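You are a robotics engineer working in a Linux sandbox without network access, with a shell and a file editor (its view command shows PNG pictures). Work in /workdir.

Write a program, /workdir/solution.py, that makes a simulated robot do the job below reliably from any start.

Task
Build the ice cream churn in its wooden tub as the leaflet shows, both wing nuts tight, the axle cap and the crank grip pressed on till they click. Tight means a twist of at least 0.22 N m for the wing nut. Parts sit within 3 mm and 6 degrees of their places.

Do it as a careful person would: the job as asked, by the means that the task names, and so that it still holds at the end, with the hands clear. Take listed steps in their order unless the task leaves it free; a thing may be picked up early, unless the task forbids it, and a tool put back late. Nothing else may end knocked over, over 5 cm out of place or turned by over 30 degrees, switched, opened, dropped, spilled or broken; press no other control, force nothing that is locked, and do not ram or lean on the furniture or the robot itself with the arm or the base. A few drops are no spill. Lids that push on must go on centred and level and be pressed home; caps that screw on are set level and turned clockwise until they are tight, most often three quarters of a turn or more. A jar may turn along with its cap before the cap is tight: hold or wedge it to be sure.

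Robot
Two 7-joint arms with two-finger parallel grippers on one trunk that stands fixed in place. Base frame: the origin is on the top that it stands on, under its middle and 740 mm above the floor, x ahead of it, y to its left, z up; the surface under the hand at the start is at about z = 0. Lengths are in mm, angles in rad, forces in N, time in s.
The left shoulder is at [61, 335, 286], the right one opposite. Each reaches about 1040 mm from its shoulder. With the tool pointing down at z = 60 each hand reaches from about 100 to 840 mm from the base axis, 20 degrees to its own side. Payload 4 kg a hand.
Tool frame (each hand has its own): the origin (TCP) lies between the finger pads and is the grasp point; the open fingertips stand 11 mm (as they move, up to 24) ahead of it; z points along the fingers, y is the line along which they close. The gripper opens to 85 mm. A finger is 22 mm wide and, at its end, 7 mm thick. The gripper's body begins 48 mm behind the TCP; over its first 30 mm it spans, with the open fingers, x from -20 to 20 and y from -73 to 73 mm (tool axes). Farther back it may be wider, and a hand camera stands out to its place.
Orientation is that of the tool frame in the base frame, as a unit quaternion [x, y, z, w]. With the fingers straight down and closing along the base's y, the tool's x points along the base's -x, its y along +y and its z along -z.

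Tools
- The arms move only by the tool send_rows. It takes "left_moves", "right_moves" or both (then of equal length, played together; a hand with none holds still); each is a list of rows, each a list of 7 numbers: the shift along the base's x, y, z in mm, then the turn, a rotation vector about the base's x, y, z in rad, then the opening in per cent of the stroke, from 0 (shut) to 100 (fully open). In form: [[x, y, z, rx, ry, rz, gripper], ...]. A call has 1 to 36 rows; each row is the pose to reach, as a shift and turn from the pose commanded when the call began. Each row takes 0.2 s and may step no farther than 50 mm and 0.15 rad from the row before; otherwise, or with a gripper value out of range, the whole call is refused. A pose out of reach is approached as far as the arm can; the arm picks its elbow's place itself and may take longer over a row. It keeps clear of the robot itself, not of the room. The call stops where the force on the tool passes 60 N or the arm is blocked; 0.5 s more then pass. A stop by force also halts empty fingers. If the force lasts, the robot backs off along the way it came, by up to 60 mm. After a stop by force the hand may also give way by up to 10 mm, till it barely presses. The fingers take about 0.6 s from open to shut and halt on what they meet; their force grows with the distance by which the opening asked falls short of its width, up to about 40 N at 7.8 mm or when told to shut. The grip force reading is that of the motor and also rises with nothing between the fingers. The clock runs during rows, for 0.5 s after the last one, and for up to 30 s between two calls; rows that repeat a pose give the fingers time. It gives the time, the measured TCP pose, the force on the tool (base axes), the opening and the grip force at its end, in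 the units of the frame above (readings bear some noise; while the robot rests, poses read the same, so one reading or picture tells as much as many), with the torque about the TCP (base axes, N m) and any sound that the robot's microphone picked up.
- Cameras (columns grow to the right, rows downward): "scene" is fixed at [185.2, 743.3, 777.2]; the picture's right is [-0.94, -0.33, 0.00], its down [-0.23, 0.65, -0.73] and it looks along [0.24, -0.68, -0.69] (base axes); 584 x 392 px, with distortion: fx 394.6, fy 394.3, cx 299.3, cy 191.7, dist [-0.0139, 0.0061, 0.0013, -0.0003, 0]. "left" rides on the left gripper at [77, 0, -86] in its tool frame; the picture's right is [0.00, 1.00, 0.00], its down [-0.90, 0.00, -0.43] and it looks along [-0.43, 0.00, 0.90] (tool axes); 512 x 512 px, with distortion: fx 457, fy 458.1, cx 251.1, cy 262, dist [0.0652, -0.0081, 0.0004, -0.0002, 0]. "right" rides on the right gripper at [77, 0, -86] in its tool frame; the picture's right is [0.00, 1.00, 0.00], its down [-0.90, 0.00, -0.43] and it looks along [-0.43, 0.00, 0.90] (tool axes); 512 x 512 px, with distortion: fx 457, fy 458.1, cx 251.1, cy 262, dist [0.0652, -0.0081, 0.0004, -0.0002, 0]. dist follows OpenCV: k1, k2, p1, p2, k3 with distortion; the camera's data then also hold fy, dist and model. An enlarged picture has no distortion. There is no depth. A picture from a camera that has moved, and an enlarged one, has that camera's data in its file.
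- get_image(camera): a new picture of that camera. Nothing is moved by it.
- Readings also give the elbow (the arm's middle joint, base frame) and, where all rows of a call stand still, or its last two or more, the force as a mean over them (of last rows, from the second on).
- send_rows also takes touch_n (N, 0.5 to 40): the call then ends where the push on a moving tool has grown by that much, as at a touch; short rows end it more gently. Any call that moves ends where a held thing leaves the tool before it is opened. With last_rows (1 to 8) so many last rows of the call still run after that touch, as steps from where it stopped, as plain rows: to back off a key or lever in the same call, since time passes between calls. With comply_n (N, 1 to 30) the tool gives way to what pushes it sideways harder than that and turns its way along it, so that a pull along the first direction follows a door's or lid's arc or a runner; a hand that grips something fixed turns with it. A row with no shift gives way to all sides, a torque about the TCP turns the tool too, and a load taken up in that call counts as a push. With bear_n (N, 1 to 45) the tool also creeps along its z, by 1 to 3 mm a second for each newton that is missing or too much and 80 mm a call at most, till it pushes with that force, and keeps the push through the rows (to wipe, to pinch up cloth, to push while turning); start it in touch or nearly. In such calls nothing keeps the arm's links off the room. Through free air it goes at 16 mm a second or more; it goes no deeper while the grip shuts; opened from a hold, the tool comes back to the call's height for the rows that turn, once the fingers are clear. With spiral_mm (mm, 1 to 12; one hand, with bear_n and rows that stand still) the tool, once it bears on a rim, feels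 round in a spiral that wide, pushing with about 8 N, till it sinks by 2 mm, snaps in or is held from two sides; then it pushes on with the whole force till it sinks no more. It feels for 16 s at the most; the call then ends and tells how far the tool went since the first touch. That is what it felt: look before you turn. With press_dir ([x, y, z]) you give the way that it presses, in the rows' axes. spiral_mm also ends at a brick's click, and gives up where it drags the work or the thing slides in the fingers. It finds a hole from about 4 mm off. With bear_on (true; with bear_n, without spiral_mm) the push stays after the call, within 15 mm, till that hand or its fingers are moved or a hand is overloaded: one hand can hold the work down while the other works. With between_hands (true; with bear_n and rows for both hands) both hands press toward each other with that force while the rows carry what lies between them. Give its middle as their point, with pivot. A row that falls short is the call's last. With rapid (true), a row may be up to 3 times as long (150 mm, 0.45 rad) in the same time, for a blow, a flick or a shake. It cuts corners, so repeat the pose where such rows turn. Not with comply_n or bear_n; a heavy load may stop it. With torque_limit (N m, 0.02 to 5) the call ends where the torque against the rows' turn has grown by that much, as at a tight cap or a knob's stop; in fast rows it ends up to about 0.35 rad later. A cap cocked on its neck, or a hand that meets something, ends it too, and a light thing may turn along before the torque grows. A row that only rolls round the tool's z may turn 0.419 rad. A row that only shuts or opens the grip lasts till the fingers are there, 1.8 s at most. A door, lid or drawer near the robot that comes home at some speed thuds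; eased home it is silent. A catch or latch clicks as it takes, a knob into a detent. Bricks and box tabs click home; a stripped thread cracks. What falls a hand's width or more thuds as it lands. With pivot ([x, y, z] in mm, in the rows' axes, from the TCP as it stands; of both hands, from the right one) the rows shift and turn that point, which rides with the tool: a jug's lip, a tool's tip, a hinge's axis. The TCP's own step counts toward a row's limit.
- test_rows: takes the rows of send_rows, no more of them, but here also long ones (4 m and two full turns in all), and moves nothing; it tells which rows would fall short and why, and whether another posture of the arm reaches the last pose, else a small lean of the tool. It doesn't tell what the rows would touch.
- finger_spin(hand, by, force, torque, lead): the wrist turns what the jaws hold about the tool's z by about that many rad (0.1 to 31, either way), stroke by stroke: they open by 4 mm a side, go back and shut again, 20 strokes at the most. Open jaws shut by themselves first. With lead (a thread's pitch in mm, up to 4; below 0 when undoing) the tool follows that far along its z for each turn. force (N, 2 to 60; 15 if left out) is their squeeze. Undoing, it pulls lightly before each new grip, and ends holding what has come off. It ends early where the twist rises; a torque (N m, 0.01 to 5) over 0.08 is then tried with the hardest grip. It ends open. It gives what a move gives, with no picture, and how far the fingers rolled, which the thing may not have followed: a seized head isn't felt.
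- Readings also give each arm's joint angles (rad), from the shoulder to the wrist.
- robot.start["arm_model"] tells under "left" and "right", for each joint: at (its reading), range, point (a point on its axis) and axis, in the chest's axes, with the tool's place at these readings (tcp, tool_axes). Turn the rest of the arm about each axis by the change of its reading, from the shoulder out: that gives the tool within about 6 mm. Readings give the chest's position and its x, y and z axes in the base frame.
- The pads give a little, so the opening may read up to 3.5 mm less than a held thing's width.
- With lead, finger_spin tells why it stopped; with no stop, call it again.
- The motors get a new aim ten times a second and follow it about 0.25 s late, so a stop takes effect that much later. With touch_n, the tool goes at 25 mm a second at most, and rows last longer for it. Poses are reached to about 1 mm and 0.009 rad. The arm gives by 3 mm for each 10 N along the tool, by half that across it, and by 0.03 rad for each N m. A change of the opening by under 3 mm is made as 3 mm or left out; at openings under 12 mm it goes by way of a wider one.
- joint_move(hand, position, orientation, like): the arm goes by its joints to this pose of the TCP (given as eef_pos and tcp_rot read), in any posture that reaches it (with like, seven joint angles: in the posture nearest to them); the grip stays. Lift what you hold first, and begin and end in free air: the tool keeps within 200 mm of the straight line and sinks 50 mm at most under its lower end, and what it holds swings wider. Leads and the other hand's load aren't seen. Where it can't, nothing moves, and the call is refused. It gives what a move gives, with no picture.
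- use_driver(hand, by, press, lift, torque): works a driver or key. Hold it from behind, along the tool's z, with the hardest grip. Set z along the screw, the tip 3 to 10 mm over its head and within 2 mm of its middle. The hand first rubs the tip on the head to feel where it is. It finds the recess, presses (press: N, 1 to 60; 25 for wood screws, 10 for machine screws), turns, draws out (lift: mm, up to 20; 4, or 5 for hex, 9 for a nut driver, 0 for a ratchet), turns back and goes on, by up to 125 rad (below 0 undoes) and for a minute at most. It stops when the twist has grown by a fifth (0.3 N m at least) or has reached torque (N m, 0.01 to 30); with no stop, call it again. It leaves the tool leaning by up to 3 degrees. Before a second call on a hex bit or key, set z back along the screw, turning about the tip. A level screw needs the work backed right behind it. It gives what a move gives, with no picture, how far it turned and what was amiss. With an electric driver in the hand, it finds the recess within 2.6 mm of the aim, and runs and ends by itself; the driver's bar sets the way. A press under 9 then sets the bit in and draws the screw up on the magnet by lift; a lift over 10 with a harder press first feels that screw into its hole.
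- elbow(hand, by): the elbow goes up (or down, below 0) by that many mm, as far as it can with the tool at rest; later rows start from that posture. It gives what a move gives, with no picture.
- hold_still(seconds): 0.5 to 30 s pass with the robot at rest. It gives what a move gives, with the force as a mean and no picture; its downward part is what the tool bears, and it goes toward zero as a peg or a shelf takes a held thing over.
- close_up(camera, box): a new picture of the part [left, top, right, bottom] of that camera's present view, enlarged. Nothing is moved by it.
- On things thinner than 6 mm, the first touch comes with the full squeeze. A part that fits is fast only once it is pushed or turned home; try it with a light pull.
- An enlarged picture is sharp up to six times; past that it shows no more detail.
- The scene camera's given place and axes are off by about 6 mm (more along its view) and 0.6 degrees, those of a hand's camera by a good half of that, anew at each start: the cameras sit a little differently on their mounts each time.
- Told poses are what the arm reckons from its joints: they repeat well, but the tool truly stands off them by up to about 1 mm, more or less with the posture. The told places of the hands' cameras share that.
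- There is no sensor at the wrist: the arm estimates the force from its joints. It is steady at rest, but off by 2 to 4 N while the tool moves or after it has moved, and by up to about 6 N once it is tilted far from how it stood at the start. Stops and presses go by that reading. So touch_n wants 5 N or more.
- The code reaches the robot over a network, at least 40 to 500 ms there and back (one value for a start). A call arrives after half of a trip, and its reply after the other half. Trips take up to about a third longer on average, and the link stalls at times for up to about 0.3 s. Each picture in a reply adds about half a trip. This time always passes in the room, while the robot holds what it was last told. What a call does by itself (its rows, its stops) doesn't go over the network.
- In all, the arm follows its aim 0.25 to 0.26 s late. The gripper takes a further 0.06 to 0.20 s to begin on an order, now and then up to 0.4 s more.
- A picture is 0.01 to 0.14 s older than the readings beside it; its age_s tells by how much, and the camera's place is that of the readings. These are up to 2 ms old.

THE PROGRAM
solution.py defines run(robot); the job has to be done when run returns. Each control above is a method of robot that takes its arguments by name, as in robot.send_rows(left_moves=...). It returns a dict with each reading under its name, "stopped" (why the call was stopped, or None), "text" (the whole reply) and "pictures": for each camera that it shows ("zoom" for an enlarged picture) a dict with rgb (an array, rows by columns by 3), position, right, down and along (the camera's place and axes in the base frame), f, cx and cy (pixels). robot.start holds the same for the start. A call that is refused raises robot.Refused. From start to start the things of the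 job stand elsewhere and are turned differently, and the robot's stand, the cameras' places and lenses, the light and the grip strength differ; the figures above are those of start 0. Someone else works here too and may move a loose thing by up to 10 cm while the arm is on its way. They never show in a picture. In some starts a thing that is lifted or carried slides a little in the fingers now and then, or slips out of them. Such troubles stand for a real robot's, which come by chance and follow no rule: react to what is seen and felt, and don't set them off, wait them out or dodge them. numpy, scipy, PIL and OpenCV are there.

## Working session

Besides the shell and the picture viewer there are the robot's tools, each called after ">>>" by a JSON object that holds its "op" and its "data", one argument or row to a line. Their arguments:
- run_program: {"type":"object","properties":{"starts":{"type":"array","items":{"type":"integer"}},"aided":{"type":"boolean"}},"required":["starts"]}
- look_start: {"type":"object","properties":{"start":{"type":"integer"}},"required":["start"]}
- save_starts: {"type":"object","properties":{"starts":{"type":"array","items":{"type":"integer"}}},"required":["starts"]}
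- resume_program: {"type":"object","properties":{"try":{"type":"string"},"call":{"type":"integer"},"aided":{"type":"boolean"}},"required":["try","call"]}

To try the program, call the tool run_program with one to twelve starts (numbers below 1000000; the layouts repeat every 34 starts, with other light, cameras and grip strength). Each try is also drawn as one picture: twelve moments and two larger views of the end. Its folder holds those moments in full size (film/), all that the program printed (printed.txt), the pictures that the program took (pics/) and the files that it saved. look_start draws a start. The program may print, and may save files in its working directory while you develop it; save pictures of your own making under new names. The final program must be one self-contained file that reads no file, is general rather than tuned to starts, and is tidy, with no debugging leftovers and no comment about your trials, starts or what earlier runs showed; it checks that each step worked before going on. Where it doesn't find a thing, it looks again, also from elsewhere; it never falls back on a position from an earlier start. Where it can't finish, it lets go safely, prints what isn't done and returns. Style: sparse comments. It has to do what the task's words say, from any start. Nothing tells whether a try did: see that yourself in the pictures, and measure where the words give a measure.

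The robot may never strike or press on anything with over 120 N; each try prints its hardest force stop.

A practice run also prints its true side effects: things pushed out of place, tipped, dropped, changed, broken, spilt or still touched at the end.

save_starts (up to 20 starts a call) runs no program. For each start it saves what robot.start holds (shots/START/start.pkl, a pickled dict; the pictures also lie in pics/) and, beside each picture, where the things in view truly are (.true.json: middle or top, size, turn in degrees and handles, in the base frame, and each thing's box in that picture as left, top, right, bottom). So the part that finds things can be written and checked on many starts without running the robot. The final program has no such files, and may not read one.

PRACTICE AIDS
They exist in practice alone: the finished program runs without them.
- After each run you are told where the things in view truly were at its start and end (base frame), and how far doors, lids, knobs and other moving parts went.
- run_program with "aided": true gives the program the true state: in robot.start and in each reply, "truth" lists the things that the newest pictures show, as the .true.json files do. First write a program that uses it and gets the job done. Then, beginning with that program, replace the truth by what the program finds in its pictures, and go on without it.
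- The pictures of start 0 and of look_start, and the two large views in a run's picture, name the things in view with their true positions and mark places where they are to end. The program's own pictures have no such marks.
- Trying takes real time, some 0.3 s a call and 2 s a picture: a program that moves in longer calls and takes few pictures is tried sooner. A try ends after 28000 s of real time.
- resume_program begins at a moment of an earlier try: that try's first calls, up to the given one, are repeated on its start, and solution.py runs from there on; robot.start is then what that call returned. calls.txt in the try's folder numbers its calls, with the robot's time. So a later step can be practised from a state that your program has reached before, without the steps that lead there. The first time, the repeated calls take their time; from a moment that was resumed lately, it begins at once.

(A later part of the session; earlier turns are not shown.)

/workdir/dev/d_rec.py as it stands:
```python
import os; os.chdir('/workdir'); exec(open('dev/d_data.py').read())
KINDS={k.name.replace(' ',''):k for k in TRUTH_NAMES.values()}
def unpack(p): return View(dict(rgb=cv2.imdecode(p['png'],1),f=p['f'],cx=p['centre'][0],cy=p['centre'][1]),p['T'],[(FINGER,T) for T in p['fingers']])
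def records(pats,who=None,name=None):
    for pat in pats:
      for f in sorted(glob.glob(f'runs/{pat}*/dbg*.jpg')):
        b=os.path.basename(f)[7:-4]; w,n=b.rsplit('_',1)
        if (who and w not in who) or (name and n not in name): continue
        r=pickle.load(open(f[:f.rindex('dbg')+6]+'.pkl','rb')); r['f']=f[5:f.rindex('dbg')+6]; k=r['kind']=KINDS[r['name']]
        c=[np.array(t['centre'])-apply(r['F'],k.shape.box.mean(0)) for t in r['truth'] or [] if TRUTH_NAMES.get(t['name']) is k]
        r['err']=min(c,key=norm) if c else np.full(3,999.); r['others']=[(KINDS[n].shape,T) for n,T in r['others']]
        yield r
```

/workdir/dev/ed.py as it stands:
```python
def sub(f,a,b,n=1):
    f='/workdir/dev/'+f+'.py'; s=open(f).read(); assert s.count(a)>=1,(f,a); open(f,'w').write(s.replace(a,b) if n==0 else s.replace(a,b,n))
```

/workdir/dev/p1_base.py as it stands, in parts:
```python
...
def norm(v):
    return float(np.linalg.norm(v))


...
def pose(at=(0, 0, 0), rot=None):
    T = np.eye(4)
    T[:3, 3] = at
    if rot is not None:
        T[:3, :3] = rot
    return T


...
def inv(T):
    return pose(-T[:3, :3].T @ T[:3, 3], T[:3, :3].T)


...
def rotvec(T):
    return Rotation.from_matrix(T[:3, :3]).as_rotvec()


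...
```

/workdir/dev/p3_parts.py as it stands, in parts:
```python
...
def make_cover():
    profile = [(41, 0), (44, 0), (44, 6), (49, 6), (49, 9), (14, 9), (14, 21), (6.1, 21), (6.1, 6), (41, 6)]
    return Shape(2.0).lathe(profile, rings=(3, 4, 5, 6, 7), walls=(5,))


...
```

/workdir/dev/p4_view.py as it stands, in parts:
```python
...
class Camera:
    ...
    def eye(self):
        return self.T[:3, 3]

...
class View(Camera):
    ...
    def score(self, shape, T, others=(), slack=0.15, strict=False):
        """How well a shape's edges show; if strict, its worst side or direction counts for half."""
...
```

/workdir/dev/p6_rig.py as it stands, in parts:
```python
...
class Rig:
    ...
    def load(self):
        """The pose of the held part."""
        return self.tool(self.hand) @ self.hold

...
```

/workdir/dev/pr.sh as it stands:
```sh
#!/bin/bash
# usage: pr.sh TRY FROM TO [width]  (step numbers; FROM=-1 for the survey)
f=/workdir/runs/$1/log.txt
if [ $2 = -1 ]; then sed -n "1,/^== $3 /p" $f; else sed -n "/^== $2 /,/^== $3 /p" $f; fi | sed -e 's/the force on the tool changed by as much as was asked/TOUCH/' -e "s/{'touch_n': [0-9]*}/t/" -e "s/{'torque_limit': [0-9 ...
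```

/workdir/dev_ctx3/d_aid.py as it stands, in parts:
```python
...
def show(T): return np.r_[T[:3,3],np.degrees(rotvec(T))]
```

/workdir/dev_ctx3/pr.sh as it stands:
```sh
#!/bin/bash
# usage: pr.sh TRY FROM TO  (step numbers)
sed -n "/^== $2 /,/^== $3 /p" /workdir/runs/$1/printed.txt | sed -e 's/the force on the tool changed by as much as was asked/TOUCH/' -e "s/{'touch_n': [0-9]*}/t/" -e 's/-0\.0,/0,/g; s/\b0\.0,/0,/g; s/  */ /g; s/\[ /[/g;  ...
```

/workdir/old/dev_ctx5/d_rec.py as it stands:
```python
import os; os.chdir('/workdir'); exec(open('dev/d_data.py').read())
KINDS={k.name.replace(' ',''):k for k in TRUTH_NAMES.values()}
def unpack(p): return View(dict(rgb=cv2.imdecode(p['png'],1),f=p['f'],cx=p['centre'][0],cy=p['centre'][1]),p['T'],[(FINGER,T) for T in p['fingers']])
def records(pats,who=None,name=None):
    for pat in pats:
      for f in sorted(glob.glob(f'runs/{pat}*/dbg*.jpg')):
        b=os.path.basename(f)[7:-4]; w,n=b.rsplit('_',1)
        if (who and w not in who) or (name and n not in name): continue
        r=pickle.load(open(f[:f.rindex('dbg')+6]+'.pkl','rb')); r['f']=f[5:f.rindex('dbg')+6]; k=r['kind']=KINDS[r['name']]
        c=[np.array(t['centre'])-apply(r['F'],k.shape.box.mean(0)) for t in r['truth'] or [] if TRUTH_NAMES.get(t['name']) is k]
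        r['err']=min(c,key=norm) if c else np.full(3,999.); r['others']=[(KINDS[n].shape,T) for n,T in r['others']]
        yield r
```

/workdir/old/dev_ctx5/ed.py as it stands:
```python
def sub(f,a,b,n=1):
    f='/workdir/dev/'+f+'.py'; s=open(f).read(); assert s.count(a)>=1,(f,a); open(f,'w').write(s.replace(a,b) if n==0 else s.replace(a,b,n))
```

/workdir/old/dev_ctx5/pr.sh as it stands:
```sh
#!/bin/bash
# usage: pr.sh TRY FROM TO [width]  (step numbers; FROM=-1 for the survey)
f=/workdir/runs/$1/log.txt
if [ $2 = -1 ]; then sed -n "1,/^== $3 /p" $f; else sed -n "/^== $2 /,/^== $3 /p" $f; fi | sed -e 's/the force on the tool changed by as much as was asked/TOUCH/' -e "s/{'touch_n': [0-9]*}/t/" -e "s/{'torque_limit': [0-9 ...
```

```bash
cd /workdir; for f in runs/0[12]*/log.txt runs/030*/log.txt; do if grep -q "left the fingers" $f; then echo "#### $f"; grep -B4 "left the fingers" $f | grep -v "^   \[" | sed -e 's/the force on the tool changed by as much as was asked/TOUCH/' | cut -c1-170; fi; done | head -150
```

```text
#### runs/018_start19/log.txt
!! TROUBLE Trouble there is no room over the seat ['insert', 'aim', 'lookout']
486 #285 lift_clear l [-0.1, -0.0, 29.9, 0.0] {'touch_n': 20} part=[ 349.6 -108.    59.9] F=[-1.1, 1.0, -4.3] w=34.1  
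487 #286 swing_to l  J part=[ 349.3 -108.7  160.4] F=[-0.8, 0.5, -3.4] w=34.1  
490 #287 swing_to l  J part=[501.1 -27.1 293.3] F=[-0.5, -0.8, 0.3] w=0.0 the held thing left the tool thud
!! TROUBLE Lost the bridge left the fingers ['go', 'swing_to', 'call', 'call']
#### runs/018_start6/log.txt
736 #348 approach r [0.5, -0.1, -41.8, -0.0] {'touch_n': 12} tcp=[261.9 -13.1  25.4] F=[0.0, -1.1, 1.5] w=49.7  
738 #349 pick r [0.0, 0.0, 0.0, 0.0]  tcp=[261.9 -13.1  25.6] F=[0.5, -1.0, 2.9] w=34.1  
740 #350 lift_clear r [-0.2, -0.1, 30.2, 0.0] {'touch_n': 20} part=[263.3 -12.3  30.7] F=[0.1, -2.4, 0.2] w=0.0 the held thing left the tool 
!! TROUBLE Lost the bridge left the fingers ['glide', 'rows', 'call', 'call']
--
921 #434 approach r [0.2, 0.2, -41.7, -0.0] {'touch_n': 12} tcp=[261.9 -12.4  25.7] F=[0.3, -2.1, 1.0] w=49.7  
923 #435 pick r [0.0, 0.0, 0.0, 0.0]  tcp=[261.7 -12.8  25.5] F=[0.5, -1.8, 0.2] w=34.1  
925 #436 lift_clear r [-0.2, -0.1, 30.1, 0.0] {'touch_n': 20} part=[262.6 -12.5  28.9] F=[-1.2, -0.8, -0.4] w=0.0 the held thing left the tool 
!! TROUBLE Lost the bridge left the fingers ['glide', 'rows', 'call', 'call']
#### runs/021_start19/log.txt
275 #169 pick r [0.0, 0.0, 0.0, 0.0]  tcp=[350.3   9.2  35. ] F=[0.6, 0.9, 0.3] w=26.0  
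277 #170 lift_clear r [-0.0, 0.0, 30.0, 0.0] {'touch_n': 20} part=[350.6   9.1  30.4] F=[-0.7, 0.1, -0.5] w=26.0  
279 #172 swing_to r  J part=[357.5  16.8  65.3] F=[-1.2, 0.3, 0.6] w=0.0 the held thing left the tool 
!! TROUBLE Lost the cover left the fingers ['go', 'swing_to', 'call', 'call']
--
383 #232 approach l [-0.0, -0.2, -42.1, -0.0] {'touch_n': 12} tcp=[351.9 -97.8  25.4] F=[-0.7, 0.5, 1.4] w=49.9  
384 #233 pick l [0.0, 0.0, 0.0, 0.0]  tcp=[351.6 -98.   25.6] F=[-0.9, 0.4, 1.6] w=34.1  
386 #234 lift_clear l [-0.1, -0.1, 30.1, 0.0] {'touch_n': 20} part=[352.1 -97.9  27.9] F=[-0.7, -0.9, -1.9] w=0.0 the held thing left the tool 
!! TROUBLE Lost the bridge left the fingers ['glide', 'rows', 'call', 'call']
#### runs/021_start6/log.txt
202 #98 lift_clear r [-0.4, 0.2, 30.1, 0.0] {'touch_n': 20} part=[104.4 149.   30. ] F=[-0.2, -2.6, -1.6] w=48.0  
206 #100 swing_to r  J part=[105.8 149.1 189.1] F=[-1.8, -2.8, -0.6] w=48.0  
208 #101 swing_to r  J part=[323.3 -48.2 195.6] F=[-0.7, -2.8, -0.1] w=0.0 the held thing left the tool thud
!! TROUBLE Lost the freezer block left the fingers ['go', 'swing_to', 'call', 'call']
--
1058 #536 pick r [0.0, 0.0, 0.0, 0.0]  tcp=[ 574.6 -475.2   39.9] F=[-1.0, -1.6, 1.9] w=18.0  
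1060 #537 lift_clear r [0.1, -0.2, 30.1, 0.0] {'touch_n': 20} part=[ 574.  -474.8   30. ] F=[-1.0, -1.3, -3.2] w=18.0  
1063 #539 swing_to r  J part=[ 575.7 -475.6  176. ] F=[-1.9, -0.3, 0.6] w=0.0 the held thing left the tool thud
!! TROUBLE Lost the large gear left the fingers ['go', 'swing_to', 'call', 'call']
--
1086 #554 lift_clear r [0.1, -0.2, 29.8, 0.0] {'touch_n': 20} part=[ 567.8 -461.9   30.9] F=[-1.9, -1.4, -0.6] w=18.0  
1090 #556 swing_to r  J part=[ 568.3 -462.1  190.6] F=[2.0, -0.8, -2.8] w=8.4  thud
1090 #557 swing_to r  J part=[ 568.1 -462.3  189.9] F=[1.8, -1.1, -2.5] w=0.0 the held thing left the tool 
!! TROUBLE Lost the large gear left the fingers ['go', 'swing_to', 'call', 'call']
#### runs/023_start12/log.txt
168 #122 pick r [0.0, 0.0, 0.0, 0.0]  tcp=[ 59.5 128.8 128.5] F=[1.0, -3.0, 0.0] w=3.5  
170 #123 lift_clear r [0.1, 0.0, 30.0, 0.0] {'touch_n': 20} part=[ 28.6 159.7  30.2] F=[-0.1, -1.4, -3.8] w=3.5  
173 #125 swing_to r  J part=[ 27.8 170.9 126.8] F=[1.8, -3.0, 1.3] w=0.0 the held thing left the tool 
!! TROUBLE Lost the cream can left the fingers ['go', 'swing_to', 'call', 'call']
#### runs/028_start1/log.txt
913 #582 pick l [0.0, 0.0, 0.0, 0.0]  tcp=[ 485.6 -125.2   25.4] F=[-0.5, -0.1, 2.0] w=35.9  
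914 #583 lift_clear l [0.0, -0.2, 30.2, 0.0] {'touch_n': 20} part=[ 485.5 -125.8   30.4] F=[-0.4, 1.3, -0.6] w=35.9  
917 #585 swing l  J part=[ 489.9 -131.4  156.9] F=[-0.4, 0.4, 3.3] w=0.0 the held thing left the tool 
!! TROUBLE Lost the crank left the fingers ['go', 'swing', 'call', 'call']
#### runs/030_start11/log.txt
650 #392 approach r [-4.7, 3.9, -41.6, 0.0] {'touch_n': 12} tcp=[122.6 240.4  26.9] F=[1.0, -1.3, -0.6] w=32.5  
651 #393 pick r [0.0, 0.0, 0.0, 0.0]  tcp=[122.9 240.8  27.7] F=[1.8, -0.4, 0.8] w=14.8  
656 #394 lift_clear r [-0.0, 0.3, 170.0, 0.0] {'touch_n': 20} part=[120.9 242.3 122.7] F=[1.1, -0.9, -2.3] w=0.0 the held thing left the tool thud
!! TROUBLE Lost the wing nut left the fingers ['glide', 'rows', 'call', 'call']
#### runs/030_start13/log.txt
1387 #749 swing r  J part=[ 706.7 -216.3   53.7] F=[0.8, 1.3, -1.9] w=21.8  
1389 #750 swing r  J part=[ 690.6 -213.9   75.2] F=[-0.4, 1.1, -0.9] w=21.8  
1390 #751 swing r  J part=[ 654.5 -209.6  113.5] F=[0.0, 1.0, -2.9] w=21.8  
1392 #752 swing r  J part=[ 571.4 -208.9  175.7] F=[0.0, 2.4, -2.0] w=0.0 the held thing left the tool thud
!! TROUBLE Lost the axle cap left the fingers ['swing', 'swing', 'call', 'call']
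#### runs/030_start2/log.txt
549 #327 approach r [0.1, -0.1, -42.3, -0.0] {'touch_n': 12} tcp=[100.  194.3  26.7] F=[-0.7, 0.3, -0.7] w=31.6  
550 #328 pick r [0.0, 0.0, 0.0, 0.0]  tcp=[100.  194.3  27.1] F=[-0.7, 0.1, -0.1] w=14.8  
556 #329 lift_clear r [0.0, -0.1, 170.0, 0.0] {'touch_n': 20} part=[100.  194.2 124.7] F=[-1.1, -0.3, -2.1] w=0.0 the held thing left the tool thud
!! TROUBLE Lost the wing nut left the fingers ['glide', 'rows', 'call', 'call']
--
1307 #794 enter r [-0.2, -0.1, -7.5, 0.0] {'touch_n': 7} part=[296.   52.3 169.7] F=[-0.7, 0.7, -0.3] w=23.2 TOUCH 
!! TROUBLE Trouble the bush does not go in ['insert', 'enter']
1309 #795 lift_clear r [0.4, 0.1, 30.0, 0.0] {'touch_n': 20} part=[296.2  51.8 199.4] F=[-0.8, -0.1, -1.9] w=23.2  
1311 #796 swing r  J part=[291.8  50.  229.1] F=[-1.7, -0.7, -0.7] w=0.0 the held thing left the tool 
!! TROUBLE Lost the bush left the fingers ['go', 'swing', 'call', 'call']
#### runs/030_start3/log.txt
142 #88 pick l [0.0, 0.0, 0.0, 0.0]  tcp=[314.5 423.3 128.7] F=[0.4, -0.9, -0.5] w=48.4  
144 #89 lift_clear l [0.1, -0.1, 30.0, 0.0] {'touch_n': 20} part=[315.7 423.6  30.6] F=[-0.3, 0.6, -2.5] w=48.4  
147 #91 swing l  J part=[334.1 429.8  93.4] F=[-0.8, 0.8, -1.1] w=0.0 the held thing left the tool 
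!! TROUBLE Lost the freezer block left the fingers ['go', 'swing', 'call', 'call']
--
218 #131 pick l [0.0, 0.0, 0.0, 0.0]  tcp=[351.3 191.5 128.8] F=[0.4, 0.1, 0.6] w=3.5  
220 #132 lift_clear l [-0.0, -0.1, 30.1, 0.0] {'touch_n': 20} part=[312.6 213.7  31. ] F=[0.3, -0.4, -3.1] w=3.5  
223 #134 swing l  J part=[322.4 211.5  75.6] F=[0.2, 0.3, -0.1] w=0.0 the held thing left the tool 
!! TROUBLE Lost the cream can left the fingers ['go', 'swing', 'call', 'call']
#### runs/030_start9/log.txt
308 #196 approach r [0.1, -0.2, -42.0, 0.0] {'touch_n': 12} tcp=[ 424.  -490.5   25.4] F=[0.1, -2.7, 2.4] w=50.0  
310 #197 pick r [0.0, 0.0, 0.0, 0.0]  tcp=[ 424.4 -490.7   25.6] F=[-0.1, -2.3, 1.7] w=34.0  
312 #198 lift_clear r [0.1, -0.2, 30.0, 0.0] {'touch_n': 20} part=[ 424.2 -489.8   30.1] F=[0.7, -1.6, -1.9] w=0.0 the held thing left the tool 
!! TROUBLE Lost the bridge left the fingers ['glide', 'rows', 'call', 'call']
--
353 #220 aim r [0.1, 30.5, 0.6, -0.0]  part=[344.4 -99.4 209.5] F=[0.6, -0.7, -2.2] w=34.0  
355 #222 enter r [0.1, -0.3, -17.8, 0.0] {'touch_n': 7} part=[345.2 -99.8 192.4] F=[0.1, -1.6, -0.7] w=0.0 the held thing left the tool 
!! TROUBLE Lost the bridge left the fingers ['glide', 'rows', 'call', 'call']
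```

```bash
cd /workdir; cat > /tmp/a.py <<'E'
import pickle,glob,sys
for t,name in (('030_start11','wing nut'),('030_start13','axle cap'),('030_start9','churn bridge'),('030_start2','wing nut')):
    seen=[]
    for f in sorted(glob.glob(f'runs/{t}/dbg*.pkl')):
        r=pickle.load(open(f,'rb'))
        for x in r['truth'] or []:
            if x['name']==name:
                k=(tuple(round(c/4)*4 for c in x['centre']),round(x['tilt']/5)*5)
                if k not in seen and (x['centre'][2]<40 or name=='churn bridge'): seen.append(k); print(t,f[-10:-4],x['centre'],x['yaw'],x['tilt'],x.get('size'))
print(x)
E
python3 /tmp/a.py; bash dev/pr.sh 030_start11 7 8 160 | sed -n 14,50p; cat dev/d_data.py dev/u.py
```

```text
030_start11 dbg001 [121.0, 242.0, 9.0] -21.0 0 [38.0, 16.0, 18.0]
030_start11 dbg001 [91.0, -83.0, 9.0] -73.0 0 [38.0, 16.0, 18.0]
030_start11 dbg130 [155.0, 210.0, 7.0] -170.0 132 [38.0, 16.0, 18.0]
030_start13 dbg001 [719.0, -220.0, 8.0] -21.0 0 [22.0, 22.0, 16.0]
030_start13 dbg194 [719.0, -221.0, 38.0] -21.0 0 [22.0, 22.0, 16.0]
030_start13 dbg195 [514.0, -186.0, 8.0] -167.0 180 [22.0, 22.0, 16.0]
030_start9 dbg001 [424.0, -490.0, 26.0] 82.0 0 [252.0, 34.0, 51.0]
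030_start9 dbg085 [424.0, -490.0, 56.0] 82.0 0 [252.0, 34.0, 51.0]
030_start9 dbg086 [345.0, -130.0, 235.0] -90.0 0 [252.0, 34.0, 51.0]
030_start9 dbg088 [345.0, -99.0, 235.0] -90.0 1 [252.0, 34.0, 51.0]
030_start9 dbg089 [304.0, -103.0, 128.0] -98.0 165 [252.0, 34.0, 51.0]
030_start2 dbg001 [413.0, 287.0, 9.0] -54.0 0 [38.0, 16.0, 18.0]
030_start2 dbg001 [100.0, 195.0, 9.0] -142.0 0 [38.0, 16.0, 18.0]
030_start2 dbg113 [56.0, 252.0, 9.0] 120.0 0 [38.0, 16.0, 18.0]
030_start2 dbg125 [443.0, -93.0, 39.0] 151.0 3 [38.0, 16.0, 18.0]
030_start2 dbg131 [443.0, -92.0, 9.0] 150.0 0 [38.0, 16.0, 18.0]
030_start2 dbg133 [443.0, -92.0, 39.0] 153.0 0 [38.0, 16.0, 18.0]
{'name': 'wooden crank grip', 'centre': [301.0, -300.0, 12.0], 'size': [27.0, 27.0, 40.0], 'yaw': 72.0, 'tilt': 84, 'foot_top_z': [-3.0, 28.0]}
659 #396 back_off r [2.9,-2.3,23.5,0.0] tcp=[126.2 238.4 174.1] F=[0.5,-0.3,-3.0] w=8.0 
661 #397 lift_clear r [0,0.1,30.5,0.0] t tcp=[126.3 238.1 203.4] F=[1.4,-1.5,-1.5] w=8.0 
 scan right [120 211 270.] True 1
 cand wing nut 0.28 [153 217 0.] true-est=[1.6 -6.5 -2] yaw=-170.0 tilt=132
 cand wing nut 0.18 [287 148 -0.] true-est=[-131.9 62.1 -2] yaw=-170.0 tilt=132
 cand wing nut 0.26 [107 328 -0.] true-est=[47.8 -118.3 -2] yaw=-170.0 tilt=132
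 cand wing nut 0.22 [-29 114 -0.] true-est=[184.4 96.1 -2] yaw=-170.0 tilt=132
 cand wing nut 0.24 [76 289 -0.] true-est=[79.4 -78.5 -2] yaw=-170.0 tilt=132
 cand wing nut 0.15 [162 310 0.] true-est=[-6.8 -100.2 -2] yaw=-170.0 tilt=132
 cand wing nut 0.16 [162 310 0.] true-est=[-6.7 -100.1 -2] yaw=-170.0 tilt=132
 cand wing nut 0.34 [173 213 13.] true-est=[-11.6 0.2 -0.3] yaw=-170.0 tilt=132
 cand wing nut 0.20 [288 149 13.] true-est=[-132.5 67.7 -0.3] yaw=-170.0 tilt=132
 cand wing nut 0.24 [111 334 13.] true-est=[50.9 -121.5 -0.3] yaw=-170.0 tilt=132
 cand wing nut 0.20 [-28 118 13.] true-est=[183.3 98.4 -0.3] yaw=-170.0 tilt=132
 cand wing nut 0.27 [161 324 13.] true-est=[0.4 -115.7 -0.3] yaw=-170.0 tilt=132
 cand wing nut 0.23 [156 313 13.] true-est=[3.2 -108.8 -0.3] yaw=-170.0 tilt=132
 cand wing nut 0.55 [154 224 8.] true-est=[0.4 -5.4 -1] yaw=-170.0 tilt=132
 cand wing nut 0.23 [279 145 8.] true-est=[-124.2 73.5 -1] yaw=-170.0 tilt=132
 cand wing nut 0.46 [116 329 8.] true-est=[47.8 -118.3 -1] yaw=-170.0 tilt=132
 cand wing nut 0.36 [-31 123 8.] true-est=[181.3 94.8 -1] yaw=-170.0 tilt=132
 cand wing nut 0.32 [65 278 8.] true-est=[86.6 -76.7 -1] yaw=-170.0 tilt=132
 cand wing nut 0.46 [155 314 8.] true-est=[6.1 -110.6 -1] yaw=-170.0 tilt=132
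 cand wing nut 0.46 [153 311 8.] true-est=[6.6 -108.9 -1] yaw=-170.0 tilt=132
 cand wing nut 0.26 [157 217 18.] true-est=[-1.9 -7 -2] yaw=-170.0 tilt=132
 cand wing nut 0.21 [286 139 18.] true-est=[-130.5 71 -2] yaw=-170.0 tilt=132
 cand wing nut 0.28 [107 332 18.] true-est=[48.4 -122.2 -2] yaw=-170.0 tilt=132
 cand wing nut 0.23 [-25 118 18.] true-est=[179.7 92.2 -2] yaw=-170.0 tilt=132
 cand wing nut 0.24 [62 284 18.] true-est=[93.1 -74.2 -2] yaw=-170.0 tilt=132
 cand wing nut 0.17 [163 333 18.] true-est=[-7.7 -122.5 -2] yaw=-170.0 tilt=132
 cand wing nut 0.17 [161 309 18.] true-est=[-5.7 -99.1 -2] yaw=-170.0 tilt=132
 [130] locate_confirm wingnut d=[-1.8 -1.9 0 0 0 26.9] sc=0.10>0.25/162 at [152.4 222.5 8 -29.6 110.4 -110.4] true-est=[-1.9 -4.7 -1] yaw=-170.0 tilt=132
 rel=0.40
 [131] locate_confirm wingnut d=[-4.8 2 0 0 0 -3.1] sc=0.05>0.15/115 at [150.4 316.2 8 -85.7 -32.4 32.4] true-est=[10.6 -112.9 -1] yaw=-170.0 tilt=132
 rel=0.11
 [132] locate_confirm wingnut d=[-2.1 5.5 0 0 0 13.6] sc=0.05>0.13/112 at [151 316.8 8 -84.8 -35.7 35.7] true-est=[10.5 -113.1 -1] yaw=-170.0 tilt=132
 rel=0.08
 [133] locate_confirm wingnut d=[0.9 4.5 0 0 0 0.4] sc=0.08>0.19/215 at [117 333.9 8 -65.6 -74.8 74.8] true-est=[46.9 -122.7 -1] yaw=-170.0 tilt=132
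import sys,pickle,glob,json; sys.path[:0]=['dev','.']
from u import mont
from layout import truth
for f in sorted(glob.glob('dev/p[0-9]*.py'))+['dev/d_aid.py']: exec(compile(open(f).read(),f,'exec'))
def fingers(tool,width): return [(FINGER, tool @ turn(Z * a) @ shift(0, width / 2, finger_tip(width))) for a in (0, PI)]
def logview(l,mount=np.eye(4)):
    v=View(dict(rgb=l['rgb'],f=l['f'],cx=l['centre'][0],cy=l['centre'][1]),l['told']@mount,fingers(l['tool'],l['width'])); v.tool=l['tool']; return v
def dataset(shots=True):
    for s in (6,12,17,25):
        D=pickle.load(open(f'runs/010_start{s}/log.pkl','rb'))
        for i,l in enumerate(D['log']): yield f'{s}:{i}{l["tag"]}',logview(l),[truth_pose(t) for t in D['truth']]
    for s in range(34 if shots else 0):
        st=pickle.load(open(f'shots/{s}/start.pkl','rb'))
        for h in HANDS:
            p=st['pictures'][h]; tool=pose(st[h+'_eef_pos'],Rotation.from_quat(st[h+'_tcp_rot']).as_matrix())
            yield f'{s}:{h}',View(p,pose(p['position'],Rig.axes_of(p)),fingers(tool,85)),[truth_pose(t) for t in truth(s)]
def overlay(v,items,up=1,col=(0,255,0),im=None):
    im=cv2.resize(v.rgb,None,fx=up,fy=up,interpolation=cv2.INTER_CUBIC) if im is None else im
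    for sh,T in items:
        rows=v.edges_of(sh,T); uv,n=v.trace(rows,T)
        for p in uv: cv2.circle(im,tuple(np.round(((p+.5)*up-.5)*16).astype(int)),9,col,-1,cv2.LINE_AA,4)
    return im
import pickle,numpy as np,cv2
from scipy.spatial.transform import Rotation as Rot
np.set_printoptions(precision=3,suppress=True,linewidth=200)
def mont(ims,n,path,size=None):
    ims=[cv2.resize(i,(size,size),interpolation=cv2.INTER_AREA) if size else i for i in ims]
    while len(ims)%n: ims.append(ims[0]*0)
    cv2.imwrite(path,np.vstack([np.hstack(ims[i:i+n]) for i in range(0,len(ims),n)])[...,::-1])
```

```bash
cd /workdir; grep -h "measure_tub" runs/0[23]*/log.txt | grep "\[" | awk '{print}' | cut -c1-150 | sed -n '1,400p' | grep -o "sc=[0-9.>/]*" | tr '\n' ' ' | cut -c1-1500; echo; bash dev/pr.sh 030_start10 14 20 170 | tail -32
```

```text
sc=0.71>0.80/213 sc=0.50>0.82/422 sc=0.80>0.82/172 sc=0.44>0.77/424 sc=0.82>0.87/184 sc=0.77>0.84/200 sc=0.78>0.84/197 sc=0.75>0.84/198 sc=0.81>0.85/202 sc=0.83>0.85/195 sc=0.84>0.87/166 sc=0.82>0.88/157 sc=0.68>0.84/181 sc=0.66>0.84/180 sc=0.67>0.82/183 sc=0.30>0.51/109 sc=0.33>0.51/103 sc=0.37>0.48/106 sc=0.77>0.78/220 sc=0.80>0.80/218 sc=0.81>0.85/173 sc=0.77>0.84/172 sc=0.79>0.79/176 sc=0.77>0.80/174 sc=0.76>0.80/171 sc=0.67>0.79/172 sc=0.82>0.82/182 sc=0.81>0.82/182 sc=0.79>0.83/180 sc=0.78>0.82/180 sc=0.80>0.83/181 sc=0.83>0.82/190 sc=0.20>0.38/205 sc=0.22>0.33/202 sc=0.20>0.34/193 sc=0.84>0.86/183 sc=0.86>0.87/182 sc=0.83>0.86/180 sc=0.86>0.86/184 sc=0.86>0.87/184 sc=0.82>0.86/181 sc=0.45>0.57/188 

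1589 #843 back_off r [0,0,23.7,0.0] tcp=[386.3 -93.8 264.3] F=[1.7,0.5,-3.1] w=38.4 
1591 #844 lift_clear r [-0.1,-0.1,29.8,0.0] t tcp=[386.1 -94.1 294.1] F=[0.3,1.3,-2.3] w=38.4 
 [228] measure_tub tub d=[-1.4 -1.6 0 0 0 0.1] sc=0.66>0.84/180 at [343.4 -1.9 0 0 0 -90.6] true-est=[1.6 1.9 -0.1] yaw=-90.0 tilt=0
1600 #847 hover r [0,0,0,0.0] tcp=[323.9 -25.9 356.2] F=[-1.2,0.9,1.2] w=43.2 
 [229] track_churn bridge d=[1.2 1.6 0 0 0 0] sc=0.45>0.78/151 at [344.4 -0.1 159.9 0 0 -90.3] true-est=[0.6 1.1 -0.4] yaw=-90.0 tilt=0
 [230] measure crank d=[0.1 -0.1 0.2 0.5 0.3 0.3] sc=0.75>0.81/118 at [343.5 -48.9 191.1 0.8 1.5 -45.9] true-est=[0.4 0.7 0.7] yaw=-46.0 tilt=2
1611 #851 crank_stroke r [1.7,1.8,-29.6,-0.0] t tcp=[386.5 -93.6 239.9] F=[-0.7,0.5,0.3] w=43.2 
1612 #852 crank_stroke r [0,0,0,0.0] tcp=[386.6 -93.6 240.1] F=[-0.7,0.5,0.4] w=30.4 
1612 #853 crank_stroke r [-41.9,-17.6,0,0.0] t tcp=[386.6 -93.6 240.1] F=[-0.7,0.5,0.4] w=30.4 
!! TROUBLE Refused send_rows was refused: the rows must be a list of 1 to 36 entries ['crank_stroke','rows','call','call']
1614 #854 back_off r [0,0,0,0.0] tcp=[386.6 -93.6 240.1] F=[-0.6,0.5,0.4] w=38.4 
1615 #855 back_off r [-0.1,-0.1,23.7,0.0] tcp=[386.1 -93.7 263.5] F=[-0.7,-0.8,0.8] w=38.4 
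1617 #856 lift_clear r [-0.3,0,29.6,0.0] t tcp=[385.9 -93.8 293.5] F=[0.9,0.4,-1.1] w=38.4 
 [231] measure_tub tub d=[-1.1 -1.7 0 0 0 0] sc=0.67>0.82/183 at [343.4 -2 0.2 0 0 -90.6] true-est=[1.6 2 -0.2] yaw=-90.0 tilt=0
1626 #859 hover r [0,0,0,0.0] tcp=[323.8 -25.9 355.9] F=[-0.3,0,0.0] w=43.2 
 [232] track_churn bridge d=[0.9 2.7 0 0 0 0] sc=0.48>0.76/142 at [344.2 0.9 159.4 0 0 -90.4] true-est=[0.8 0.1 0.2] yaw=-90.0 tilt=0
 [233] measure crank d=[-1.2 1.6 -0.1 -0.3 0 0.2] sc=0.30>0.77/94 at [342.1 -47.5 190 0.5 1.4 -45.7] true-est=[1.3 -0.4 1.9] yaw=-46.0 tilt=2
1637 #863 crank_stroke r [1.6,3.7,-26.5,-0.0] t tcp=[386.4 -93.1 238.4] F=[-0.3,-0.1,-0.7] w=43.2 
1638 #864 crank_stroke r [0,0,0,0.0] tcp=[386.5 -93 238.5] F=[-0.3,0,-0.7] w=30.4 
1638 #865 crank_stroke r [-43.1,-18.1,0,0.0] t tcp=[386.5 -93 238.5] F=[-0.3,0,-0.7] w=30.4 
!! TROUBLE Refused send_rows was refused: the rows must be a list of 1 to 36 entries ['crank_stroke','rows','call','call']
1640 #866 back_off r [0,0,0,0.0] tcp=[386.5 -93 238.5] F=[-0.3,0,-0.8] w=38.4 
1642 #867 back_off r [0,-0.1,23.7,0.0] tcp=[386.4 -93.4 262.8] F=[-0.1,0.7,0.0] w=38.4 
1644 #868 lift_clear r [-0.2,-0.2,30.0,0.0] t tcp=[386 -93.6 292.6] F=[0.4,0.9,-1.8] w=38.4 
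 [234] measure_tub tub d=[-3.9 -1.9 0 0 0 0.2] sc=0.30>0.51/109 at [340.5 -1.3 1.8 0 0 -90.3] true-est=[4.5 1.3 -0.6] yaw=-90.0 tilt=0
 [235] measure_tub tub d=[3.8 -2.5 0 0 0 0.5] sc=0.33>0.51/103 at [348.1 -1.8 1.8 0 0 -90.1] true-est=[-3.1 1.8 -0.6] yaw=-90.0 tilt=0
 [236] measure_tub tub d=[-3.1 -1.4 0 0 0 0.5] sc=0.37>0.48/106 at [341.3 -0.7 1.8 0 0 -90.1] true-est=[3.7 0.7 -0.6] yaw=-90.0 tilt=0
!! TROUBLE Trouble the tub is not to be seen ['complete','crank_forward','crank_forward','measure_tub']
1672 #876 back_off r [0,0,0,0.0] tcp=[313.3 10.5 356.1] F=[-1.6,0,1.0] w=46.4 
1674 #877 back_off r [-9.6,3.5,21.5,0.0] tcp=[303.5 13.8 378] F=[0.5,0.5,-1.6] w=46.4 
1676 #878 lift_clear r [-0.1,-0.1,30.0,0.0] t tcp=[303.6 14.2 407.5] F=[-0.3,-0.2,0.8] w=46.4 
cpu 55.961905248
```

```bash
cd /workdir; cat > /tmp/a.py <<'E'
import pickle,numpy as np
for t in ('030_start10','030_start3'):
  for k in (4,8,12,14):
    S=pickle.load(open(f'runs/{t}/state_{k}.pkl','rb'))
    print(t,k,['%.0e'%abs(x['T'][:3,:3]@x['T'][:3,:3].T-np.eye(3)).max() for x in S['things'][:8:7]])
E
python3 /tmp/a.py; grep -A1 "locate_confirm cover" runs/0[23]*/log.txt | grep -o "rel=.*" | sort | tr '\n' ' '; echo; grep -A1 "locate_confirm cover" runs/030_start7/log.txt | cut -c1-170 | head -20
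```

```text
030_start10 4 ['6e-14', '1e-16']
030_start10 8 ['5e-12', '5e-12']
030_start10 12 ['1e-07', '1e-07']
030_start10 14 ['9e-07', '9e-07']
030_start3 4 ['2e-14', '4e-16']
030_start3 8 ['3e-12', '3e-12']
030_start3 12 ['3e-10', '3e-10']
030_start3 14 ['2e-09', '2e-09']
rel=0.21 rel=0.23 rel=0.68 rel=0.75 rel=0.78 rel=0.78 rel=0.98 rel=1.01 rel=1.14 rel=1.15 rel=1.16 rel=1.29 rel=1.32 rel=1.32 rel=1.33 rel=1.34 rel=1.34 rel=1.41 rel=1.41 rel=1.42 rel=1.45 
   [4] locate_confirm cover d=[-0.3 -0.2  0.   0.   0.   0. ] sc=0.48>0.52/267 at [391.7 443.5   0.    0.    0.    0. ] true-est=[1.3 0.5 0.5] yaw=-170.0 tilt=0
       rel=0.78
--
   [11] locate_confirm cover d=[-0.5  0.1  0.   0.  -0.   0. ] sc=0.32>0.46/267 at [391.3 443.9  -0.    0.   -0.    0. ] true-est=[1.7 0.1 0.5] yaw=-170.0 tilt=0
       rel=0.68
--
   [47] locate_confirm cover d=[-1.4  2.7  0.   0.  -0.   0. ] sc=0.14>0.18/175 at [397.2 448.2  21.   -0.  180.   -0. ] true-est=[-4.2 -4.2  0.5] yaw=-170.0 tilt=0
       rel=0.21
   [48] locate_confirm cover d=[-5.9 -2.3  0.  -0.  -0.   0. ] sc=0.13>0.51/236 at [392.9 443.8   0.    0.    0.    0. ] true-est=[0.1 0.2 0.5] yaw=-170.0 tilt=0
       rel=0.75
--
   [49] locate_confirm cover d=[ 0.7 -0.3  0.   0.  -0.   0. ] sc=0.41>0.54/263 at [390.4 441.7   0.    0.   -0.    0. ] true-est=[2.6 2.3 0.5] yaw=-170.0 tilt=0
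       rel=0.78
   [50] locate_confirm cover d=[-0.3  1.1  0.  -0.   0.   0. ] sc=0.17>0.17/180 at [399.1 440.4  21.   -0.  180.   -0. ] true-est=[-6.1  3.6  0.5] yaw=-170.0 tilt=0
       rel=0.23
```

```bash
cd /workdir; bash dev/pr.sh 030_start11 3 4 170 | head -30; cat dev/sc.py
```

```text
== 3 paddle
 plan paddle left cost=0.6 w=10 tilt=0/0 from [324 -172 0 0 0 -77.] to [295 50 17 0 0 -30.] cpu=28
 [62] locate_approach paddle d=[-1.9 1.6 0 0 0 0.7] sc=0.11>0.69/139 at [321.9 -170 0 0 0 -76] true-est=[-0.9 0 0.5] yaw=-76.0 tilt=0
 rel=1.39
210 #146 approach l [42.0,12.1,-67.9,0.0] tcp=[322 -170.3 201.1] F=[1.3,2.1,-0.4] w=26.0 
 [63] approach paddle d=[-0.3 0.2 -0.6 0 0 -0.3] sc=0.53>0.59/449 at [321.6 -169.9 -0.6 0 0 -76.4] true-est=[-0.6 -0.1 1.1] yaw=-76.0 tilt=0
213 #148 approach l [-0.4,0.2,-41.7,-0.0] t tcp=[321.3 -170 159.8] F=[0.1,1.3,-0.4] w=26.0 
214 #149 pick l [0,0,0,0.0] tcp=[321.2 -169.8 160.3] F=[0.4,1.7,-0.5] w=10.0 
216 #150 lift_clear l [-0.2,-0.1,30.1,0.0] t part=[321.5 -168.9 30.4] F=[1.5,1.5,-4.2] w=10.0 
 [64] measure_hold paddle d=[0 0.2 0 -0.7 -0.6 0.2] sc=0.22>0.48/481 at [320.5 -171.2 30.4 -1 -0.2 -76.5] true-est=[0.9 -0.1 -16.9] yaw=-76.0 tilt=1
219 #152 swing l J part=[307 -144.8 261.4] F=[0.5,-1.2,-2.5] w=10.0 
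222 #153 swing l J part=[267.7 3 260.8] F=[0.8,1.7,-2.8] w=10.0 
224 #154 swing l J part=[267.9 1.3 174.6] F=[1.2,1.4,-2.5] w=10.0 
 [65] measure_hold paddle d=[0 0 0.2 0.4 0.3 1] sc=0.34>0.46/480 at [267.4 2.9 174.5 0.4 0.2 -30.6] true-est=[0.4 0.7 -20] yaw=-31.0 tilt=1
 [66] track_churn tub d=[0.2 0.3 0 0 0 0] sc=0.81>0.82/137 at [295.3 50.6 0 0 0 -89.8] true-est=[-0.3 -0.6 -0.1] yaw=-90.0 tilt=0
 [67] pinpoint creamcan d=[0.3 -1.3 0 0 0 0] sc=0.62>0.94/164 at [295.6 49.3 12 0 0 -89.8] true-est=[0.4 -0.3 0] yaw=-108.0 tilt=0
226 #158 aim l [27.6,47.3,0.6,0.0] part=[295.4 50.3 175.5] F=[-1.4,-0.1,-2.0] w=10.0 
 [68] measure_hold paddle d=[0 0 0 0.1 0.2 0.3] sc=0.44>0.44/482 at [295.5 51.1 175.5 0.6 0.3 -30.4] true-est=[-0.7 0.9 -20] yaw=-31.0 tilt=1
228 #160 enter l [-0.2,0,-31.2,0.0] t part=[295.8 49.1 143.7] F=[1.2,1.3,-3.2] w=10.0 
230 #161 enter l [-0.1,-0.1,-8.2,0.0] t part=[295.7 49.6 135.9] F=[0.8,2.8,-1.4] w=10.0 
235 #162 enter l [0,-0.3,-108.7,0.0] t part=[295.5 48.3 36.1] F=[1.3,1.1,2.3] w=10.0 TOUCH 
236 #163 enter l [0.1,0.5,-9.1,0.0] t part=[295.5 48.7 36.1] F=[0.7,0.6,1.8] w=10.0 TOUCH 
237 #164 enter l [0.2,0.5,-9.1,-0.0] t part=[295.7 48.5 36.1] F=[0.4,0,1.7] w=10.0 TOUCH 
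!! TROUBLE Trouble something is in the way ['insert','enter']
243 #165 lift_clear l [0,-0.2,140.0,0.0] t part=[295.7 49.3 176.4] F=[0.5,1.8,-1.9] w=10.0 
250 #166 swing l J part=[316.6 23 202.4] F=[0.3,0.4,-1.7] w=10.0 
 [69] measure_tub tub d=[-0.1 -0.1 0 0 0 0] sc=0.77>0.78/220 at [295.1 50.5 0 0 0 -89.8] true-est=[-0.1 -0.5 -0.1] yaw=-90.0 tilt=0
257 #168 swing l J part=[270 1.6 161.9] F=[-0.1,0.2,-1.9] w=10.0 
 [70] measure_hold paddle d=[0 -0.1 0.2 -0.1 0.4 1.4] sc=0.29>0.36/479 at [270.8 2.6 161.7 0.6 -0.2 -31.2] true-est=[-0.3 -0.8 -20.2] yaw=-35.0 tilt=0
 [71] track_churn tub d=[-0.2 0 0 0 0 0] sc=0.76>0.77/137 at [294.9 50.4 0 0 0 -89.8] true-est=[0.1 -0.4 -0.1] yaw=-90.0 tilt=0
# score statistics per stage and kind from logs
import sys,re,collections,glob,numpy as np
S=collections.defaultdict(lambda:([],[]))
for f in sum((glob.glob(f'/workdir/runs/{a}*/log.txt') for a in sys.argv[1:]),[]):
  for l in open(f):
    m=re.search(r'\] (\w+) (\w+) d=.*>([-\d.]+)/.*true-est=\[([^\]]*)\]',l) or re.search(r'(cand) ([a-z ]+) ([-\d.]+) .*true-est=\[([^\]]*)\]',l)
    if m: S[m[2].replace(' ',''),m[1]][int(np.linalg.norm(np.array(m[4].split(),float))>8)].append(float(m[3]))
last=None
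for (k,w),(a,b) in sorted(S.items()):
    if k!=last: print('\n'+k,end=': '); last=k
    print(w.replace('locate_','L').replace('measure','m')[:7],f'{min(a):.2f}/{np.median(a):.2f}'.replace('0.','.') if a else '-',f'(F{max(b):.2f})'.replace('0.','.') if b else '',end='; ')
print()
```

```bash
cd /workdir; cat > /tmp/e.py <<'E'
from ed import sub
sub('p1_base','''def inv(T):
    return pose(-T[:3, :3].T @ T[:3, 3], T[:3, :3].T)


''','')
sub('p1_base','import numpy as np\n','import numpy as np\nfrom numpy.linalg import inv\n')
sub('p9_job','int(abs(b - a) / 0.07) + 3','int(abs(b - a) / 0.1) + 2')
sub('p3_parts','make_cover(), 0, 0.6,','make_cover(), 0, 0.52,')
E
(cd dev; PYTHONPATH=. python3 /tmp/e.py); cat > /tmp/a.py <<'E'
exec(open('/workdir/dev/d_rec.py').read())
n=0
for r in records(['021','023','028','030'],['measure_hold']):
    n+=1
    d=inv(r['frame'])@r['F']@inv(r['T'])@r['frame']
    if norm(r['err'])>2.2 or norm(d[:3,3])>2 or norm(rotvec(d))>0.06:
        v=unpack(r['views'][0]); print(r['f'][:11],r['f'][-3:],r['name'],'d',show(d).round(0),'err',r['err'].round(1),'sc %.2f'%v.score(r['kind'].shape,r['F']))
print(n)
E
python3 /tmp/a.py 2>&1 | sed 's/\. / /g; s/  */ /g' | head -90
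```

```text
021_start0/ 034 freezerblock d [0 0 0 0 0 0.] err [-1.9 -0.3 1.8] sc 0.85
021_start0/ 036 freezerblock d [ 0 -0 -0 0 0 -0.] err [-1.8 -0.3 2.8] sc 0.80
021_start0/ 040 freezerblock d [ 0 -0 2 -0 -1 -0.] err [-0.7 -0.8 1.9] sc 0.78
021_start0/ 041 freezerblock d [ 0 -0 0 0 0 0.] err [-1.6 -0.6 2.5] sc 0.85
021_start0/ 043 freezerblock d [ 0 -0 0 0 0 0.] err [-1.7 -0.3 2.2] sc 0.83
021_start0/ 048 creamcan d [ 0 0 1 -0 1 -1.] err [13.8 7.5 0.8] sc 0.44
021_start0/ 049 creamcan d [-0 -0 -0 -0 1 -2.] err [14.2 7.7 3.5] sc 0.43
021_start0/ 050 creamcan d [-0 1 -3 0 -1 -0.] err [-2.1 -1.6 0.8] sc 0.74
021_start0/ 051 creamcan d [-0 1 0 0 -1 -0.] err [-2.1 -1.7 0.4] sc 0.73
021_start0/ 052 creamcan d [ 0 -0 -0 -1 -0 -0.] err [9.3 4.7 8.1] sc 0.40
021_start0/ 053 creamcan d [ 0 0 -0 0 -0 0.] err [-1.8 -1.4 0.7] sc 0.77
021_start0/ 055 creamcan d [ 0 0 -0 -0 0 0.] err [-2.1 -1.5 0.4] sc 0.83
021_start0/ 063 paddle d [ 0 -0 -0 -0 0 -0.] err [-0.3 0.5 2.1] sc 0.52
021_start0/ 067 cover d [ 0 0 1 0 -1 0.] err [ 1.5 -1.6 0.8] sc 0.34
021_start0/ 068 cover d [ 1 -0 -3 -0 -1 -0.] err [ 2 -2 0.9] sc 0.48
021_start0/ 069 cover d [ 1 -0 -3 -0 6 -1.] err [ 2.3 -2.2 0.3] sc 0.52
021_start0/ 070 cover d [ 1 -0 -2 -1 -6 0.] err [ 2.1 -2.1 1.6] sc 0.44
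021_start0/ 071 cover d [ 1 -0 0 -0 -1 -1.] err [ 2.3 -2.2 0.2] sc 0.52
021_start0/ 072 cover d [ 0 -0 -3 -0 13 -1.] err [ 2.2 -2.2 0.3] sc 0.52
021_start0/ 073 cover d [ 0 -0 -0 -0 0 -0.] err [-0.2 -3.5 0.4] sc 0.56
021_start0/ 077 cover d [ 0 -0 -0 -0 0 -0.] err [-1.1 -2.9 0.4] sc 0.63
021_start0/ 081 bridge d [ 0 -0 1 -0 -2 0.] err [2.5 0.7 0.5] sc 0.77
021_start0/ 082 bridge d [ 0 -0 0 -0 0 0.] err [0.5 2.4 1.2] sc 0.74
021_start0/ 084 bridge d [ 0 -0 -0 0 0 -0.] err [0.2 2.7 1.7] sc 0.77
021_start0/ 088 wingnut d [ 0 -0 1 -0 -0 -2.] err [-1.9 -1.2 1.1] sc 0.31
021_start0/ 089 wingnut d [ 0 -1 -0 0 -2 -4.] err [2.1 0.5 7.2] sc 0.33
021_start0/ 090 wingnut d [-0 -1 -2 0 2 -4.] err [1.7 0.3 6.1] sc 0.36
021_start0/ 091 wingnut d [ 0 -1 1 -1 -3 -2.] err [2.2 0.7 8.2] sc 0.35
021_start0/ 092 wingnut d [ 0 -0 1 -0 3 -3.] err [-2 -1.3 1.1] sc 0.39
021_start0/ 093 wingnut d [-0 -0 -1 0 -4 -3.] err [-1.1 -1 3 ] sc 0.34
021_start0/ 094 wingnut d [ 0 0 0 -0 0 -0.] err [-2.1 -1.6 1.6] sc 0.41
021_start0/ 097 wingnut d [ 0 -0 -0 -0 -0 -0.] err [-2.1 -1.3 0.8] sc 0.42
021_start12 041 freezerblock d [ 0 -1 2 -0 -0 -0.] err [-0.9 -0.5 2.3] sc 0.77
021_start12 043 freezerblock d [ 0 -0 0 -0 0 0.] err [-1.4 -0.7 2.5] sc 0.83
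021_start12 047 freezerblock d [ 0 -0 3 -0 -1 -0.] err [-0.6 0.1 2.5] sc 0.88
021_start12 048 freezerblock d [ 0 -0 0 0 -0 0.] err [-0.9 -0.9 3.7] sc 0.84
021_start12 050 freezerblock d [ 0 -0 0 -0 0 -0.] err [-1 -0.1 2.8] sc 0.82
021_start12 054 creamcan d [ 0 -0 0 -0 -0 2.] err [-1.1 -1.9 0.4] sc 0.63
021_start12 055 creamcan d [ 0 -0 -0 -0 -1 1.] err [-2.3 -0.7 0.2] sc 0.86
021_start12 057 creamcan d [ 0 -0 -0 -0 -0 0.] err [-2.9 -0.6 0.5] sc 0.85
021_start12 059 creamcan d [-0 0 1 -0 -1 -0.] err [-2.9 0.1 -1.1] sc 0.80
021_start12 061 creamcan d [-0 0 0 0 0 -0.] err [-2.3 -0.4 -0.6] sc 0.84
021_start19 043 freezerblock d [-0 -0 0 0 0 -0.] err [ 0.7 -0.9 2.2] sc 0.87
021_start19 050 freezerblock d [-0 -0 0 -0 -0 0.] err [-0.3 1 2.6] sc 0.82
021_start19 052 freezerblock d [-0 -0 0 -0 0 -0.] err [-0.2 0.8 2.5] sc 0.81
021_start19 102 wingnut d [-0 -0 -1 -0 -2 -3.] err [-0.9 4.3 6.3] sc 0.31
021_start19 103 wingnut d [ 0 -0 0 -1 -4 -2.] err [-1 4.4 7.5] sc 0.35
021_start19 104 wingnut d [ 0 -0 1 -0 2 -3.] err [-0.8 3.4 4.9] sc 0.35
021_start19 106 wingnut d [-0 -0 -2 -0 2 -3.] err [-0.8 3.8 5.3] sc 0.35
021_start19 129 wingnut d [ 0 -0 2 0 0 -4.] err [0.3 0.5 1.5] sc 0.24
021_start19 130 wingnut d [ 0 -1 -0 0 -2 -8.] err [3.5 3.1 7.4] sc 0.29
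021_start19 131 wingnut d [-0 0 -1 1 1 0.] err [3.2 3.3 7.1] sc 0.21
021_start19 132 wingnut d [ 0 -0 -1 -1 -4 -6.] err [0.8 0.7 3.2] sc 0.36
021_start19 133 wingnut d [ 0 -0 0 -1 -0 -5.] err [3.3 3.4 8.2] sc 0.25
021_start19 134 wingnut d [-0 0 0 1 -4 -2.] err [2.5 2.9 4 ] sc 0.16
021_start19 135 wingnut d [ 0 -0 0 -0 -0 -0.] err [-0.3 1.2 2.7] sc 0.37
021_start19 138 wingnut d [ 0 -0 -0 -0 -0 -0.] err [-0.9 1 3 ] sc 0.40
021_start19 158 bush d [ 0 -0 0 -0 -0 -0.] err [-0 0.5 2.4] sc 0.77
021_start6/ 065 freezerblock d [-0 0 0 -0 0 -0.] err [-0.3 -0.2 2.3] sc 0.89
021_start6/ 072 freezerblock d [ 0 0 2 1 -0 0.] err [1 0.6 2.5] sc 0.86
021_start6/ 074 freezerblock d [-0 0 0 0 0 -0.] err [-0.2 -0.4 2.2] sc 0.84
021_start6/ 105 bridge d [ 0 0 0 -0 0 -0.] err [-0.6 2 1.2] sc 0.85
021_start6/ 133 wingnut d [ 0 0 -0 -1 -2 -3.] err [3.7 1.5 7.4] sc 0.37
021_start6/ 134 wingnut d [-0 0 -1 -1 2 -3.] err [3.2 1.4 6.5] sc 0.41
021_start6/ 135 wingnut d [ 0 0 -1 -1 -4 -2.] err [4.5 1.6 9.9] sc 0.37
021_start6/ 136 wingnut d [ 1 0 1 -1 -5 -2.] err [3.9 1.5 8.7] sc 0.40
021_start6/ 137 wingnut d [ 0 1 0 -0 -4 -0.] err [ 4.9 1.6 11.9] sc 0.24
021_start6/ 161 bush d [ 0 0 -0 -0 -0 -0.] err [1.9 0.4 1.5] sc 0.81
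021_start6/ 165 smallgear d [ 0 -0 2 0 0 0.] err [-0.1 0.7 1.8] sc 0.65
021_start6/ 189 largegear d [ 0 0 -0 0 -0 -0.] err [-0.9 -1 1.8] sc 0.59
021_start6/ 194 crank d [-0 0 0 0 0 0.] err [ 1.3 -2.1 0.7] sc 0.86
021_start6/ 197 crank d [-0 0 0 0 0 0.] err [ 1.2 -2.4 1.3] sc 0.81
021_start6/ 205 axlecap d [ 0 0 -0 0 0 -0.] err [ 0.2 -1.5 1.7] sc 0.64
021_start6/ 209 crankgrip d [ 0 0 2 0 -1 0.] err [0.4 0.4 1.8] sc 0.64
021_start6/ 210 crankgrip d [ 0 0 0 0 0 -0.] err [-0.8 0.5 2.3] sc 0.65
021_start6/ 218 crankgrip d [ 0 0 0 0 -0 0.] err [1.7 1.5 0.8] sc 0.80
023_start0/ 083 wingnut d [ 0 0 0 0 0 -4.] err [0.5 0.3 0 ] sc 0.31
023_start0/ 084 wingnut d [ 0 0 -0 -1 -1 -6.] err [ 0.2 0.3 -0.4] sc 0.43
023_start0/ 085 wingnut d [ 0 0 0 -0 4 -7.] err [ 0.4 0.4 -0.1] sc 0.41
023_start0/ 086 wingnut d [ 0 -0 1 -0 1 -8.] err [3.5 1.8 4.5] sc 0.31
023_start0/ 087 wingnut d [ 0 -0 -0 -1 -4 -6.] err [4.3 2.3 7.2] sc 0.35
023_start0/ 088 wingnut d [ 0 -1 -2 -0 -3 -7.] err [4.3 2.1 6.1] sc 0.30
023_start0/ 108 wingnut d [ 0 -0 1 -0 -0 -3.] err [ 1.8 -2.8 5 ] sc 0.34
023_start0/ 110 wingnut d [ 0 0 -0 0 -5 -2.] err [-0.1 0.3 -0.2] sc 0.34
023_start0/ 111 wingnut d [ 0 -0 -0 -0 2 -4.] err [ 1.7 -2.6 4.2] sc 0.37
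023_start0/ 112 wingnut d [ 0 -0 -1 -0 -4 -2.] err [ 2.2 -3.6 6.9] sc 0.38
023_start17 106 bridge d [-1 -0 -2 0 0 0.] err [ 0.2 -1 -3.2] sc 0.85
023_start5/ 179 crankgrip d [ 1 0 -1 0 -2 1.] err [-0.5 -0.5 3.2] sc 0.14
023_start5/ 180 crankgrip d [ 1 0 -2 0 -1 1.] err [-1.4 -6.2 1.5] sc 0.07
023_start5/ 181 crankgrip d [ 1 0 -1 0 -5 0.] err [-1.1 -3.1 -1.3] sc 0.42
```

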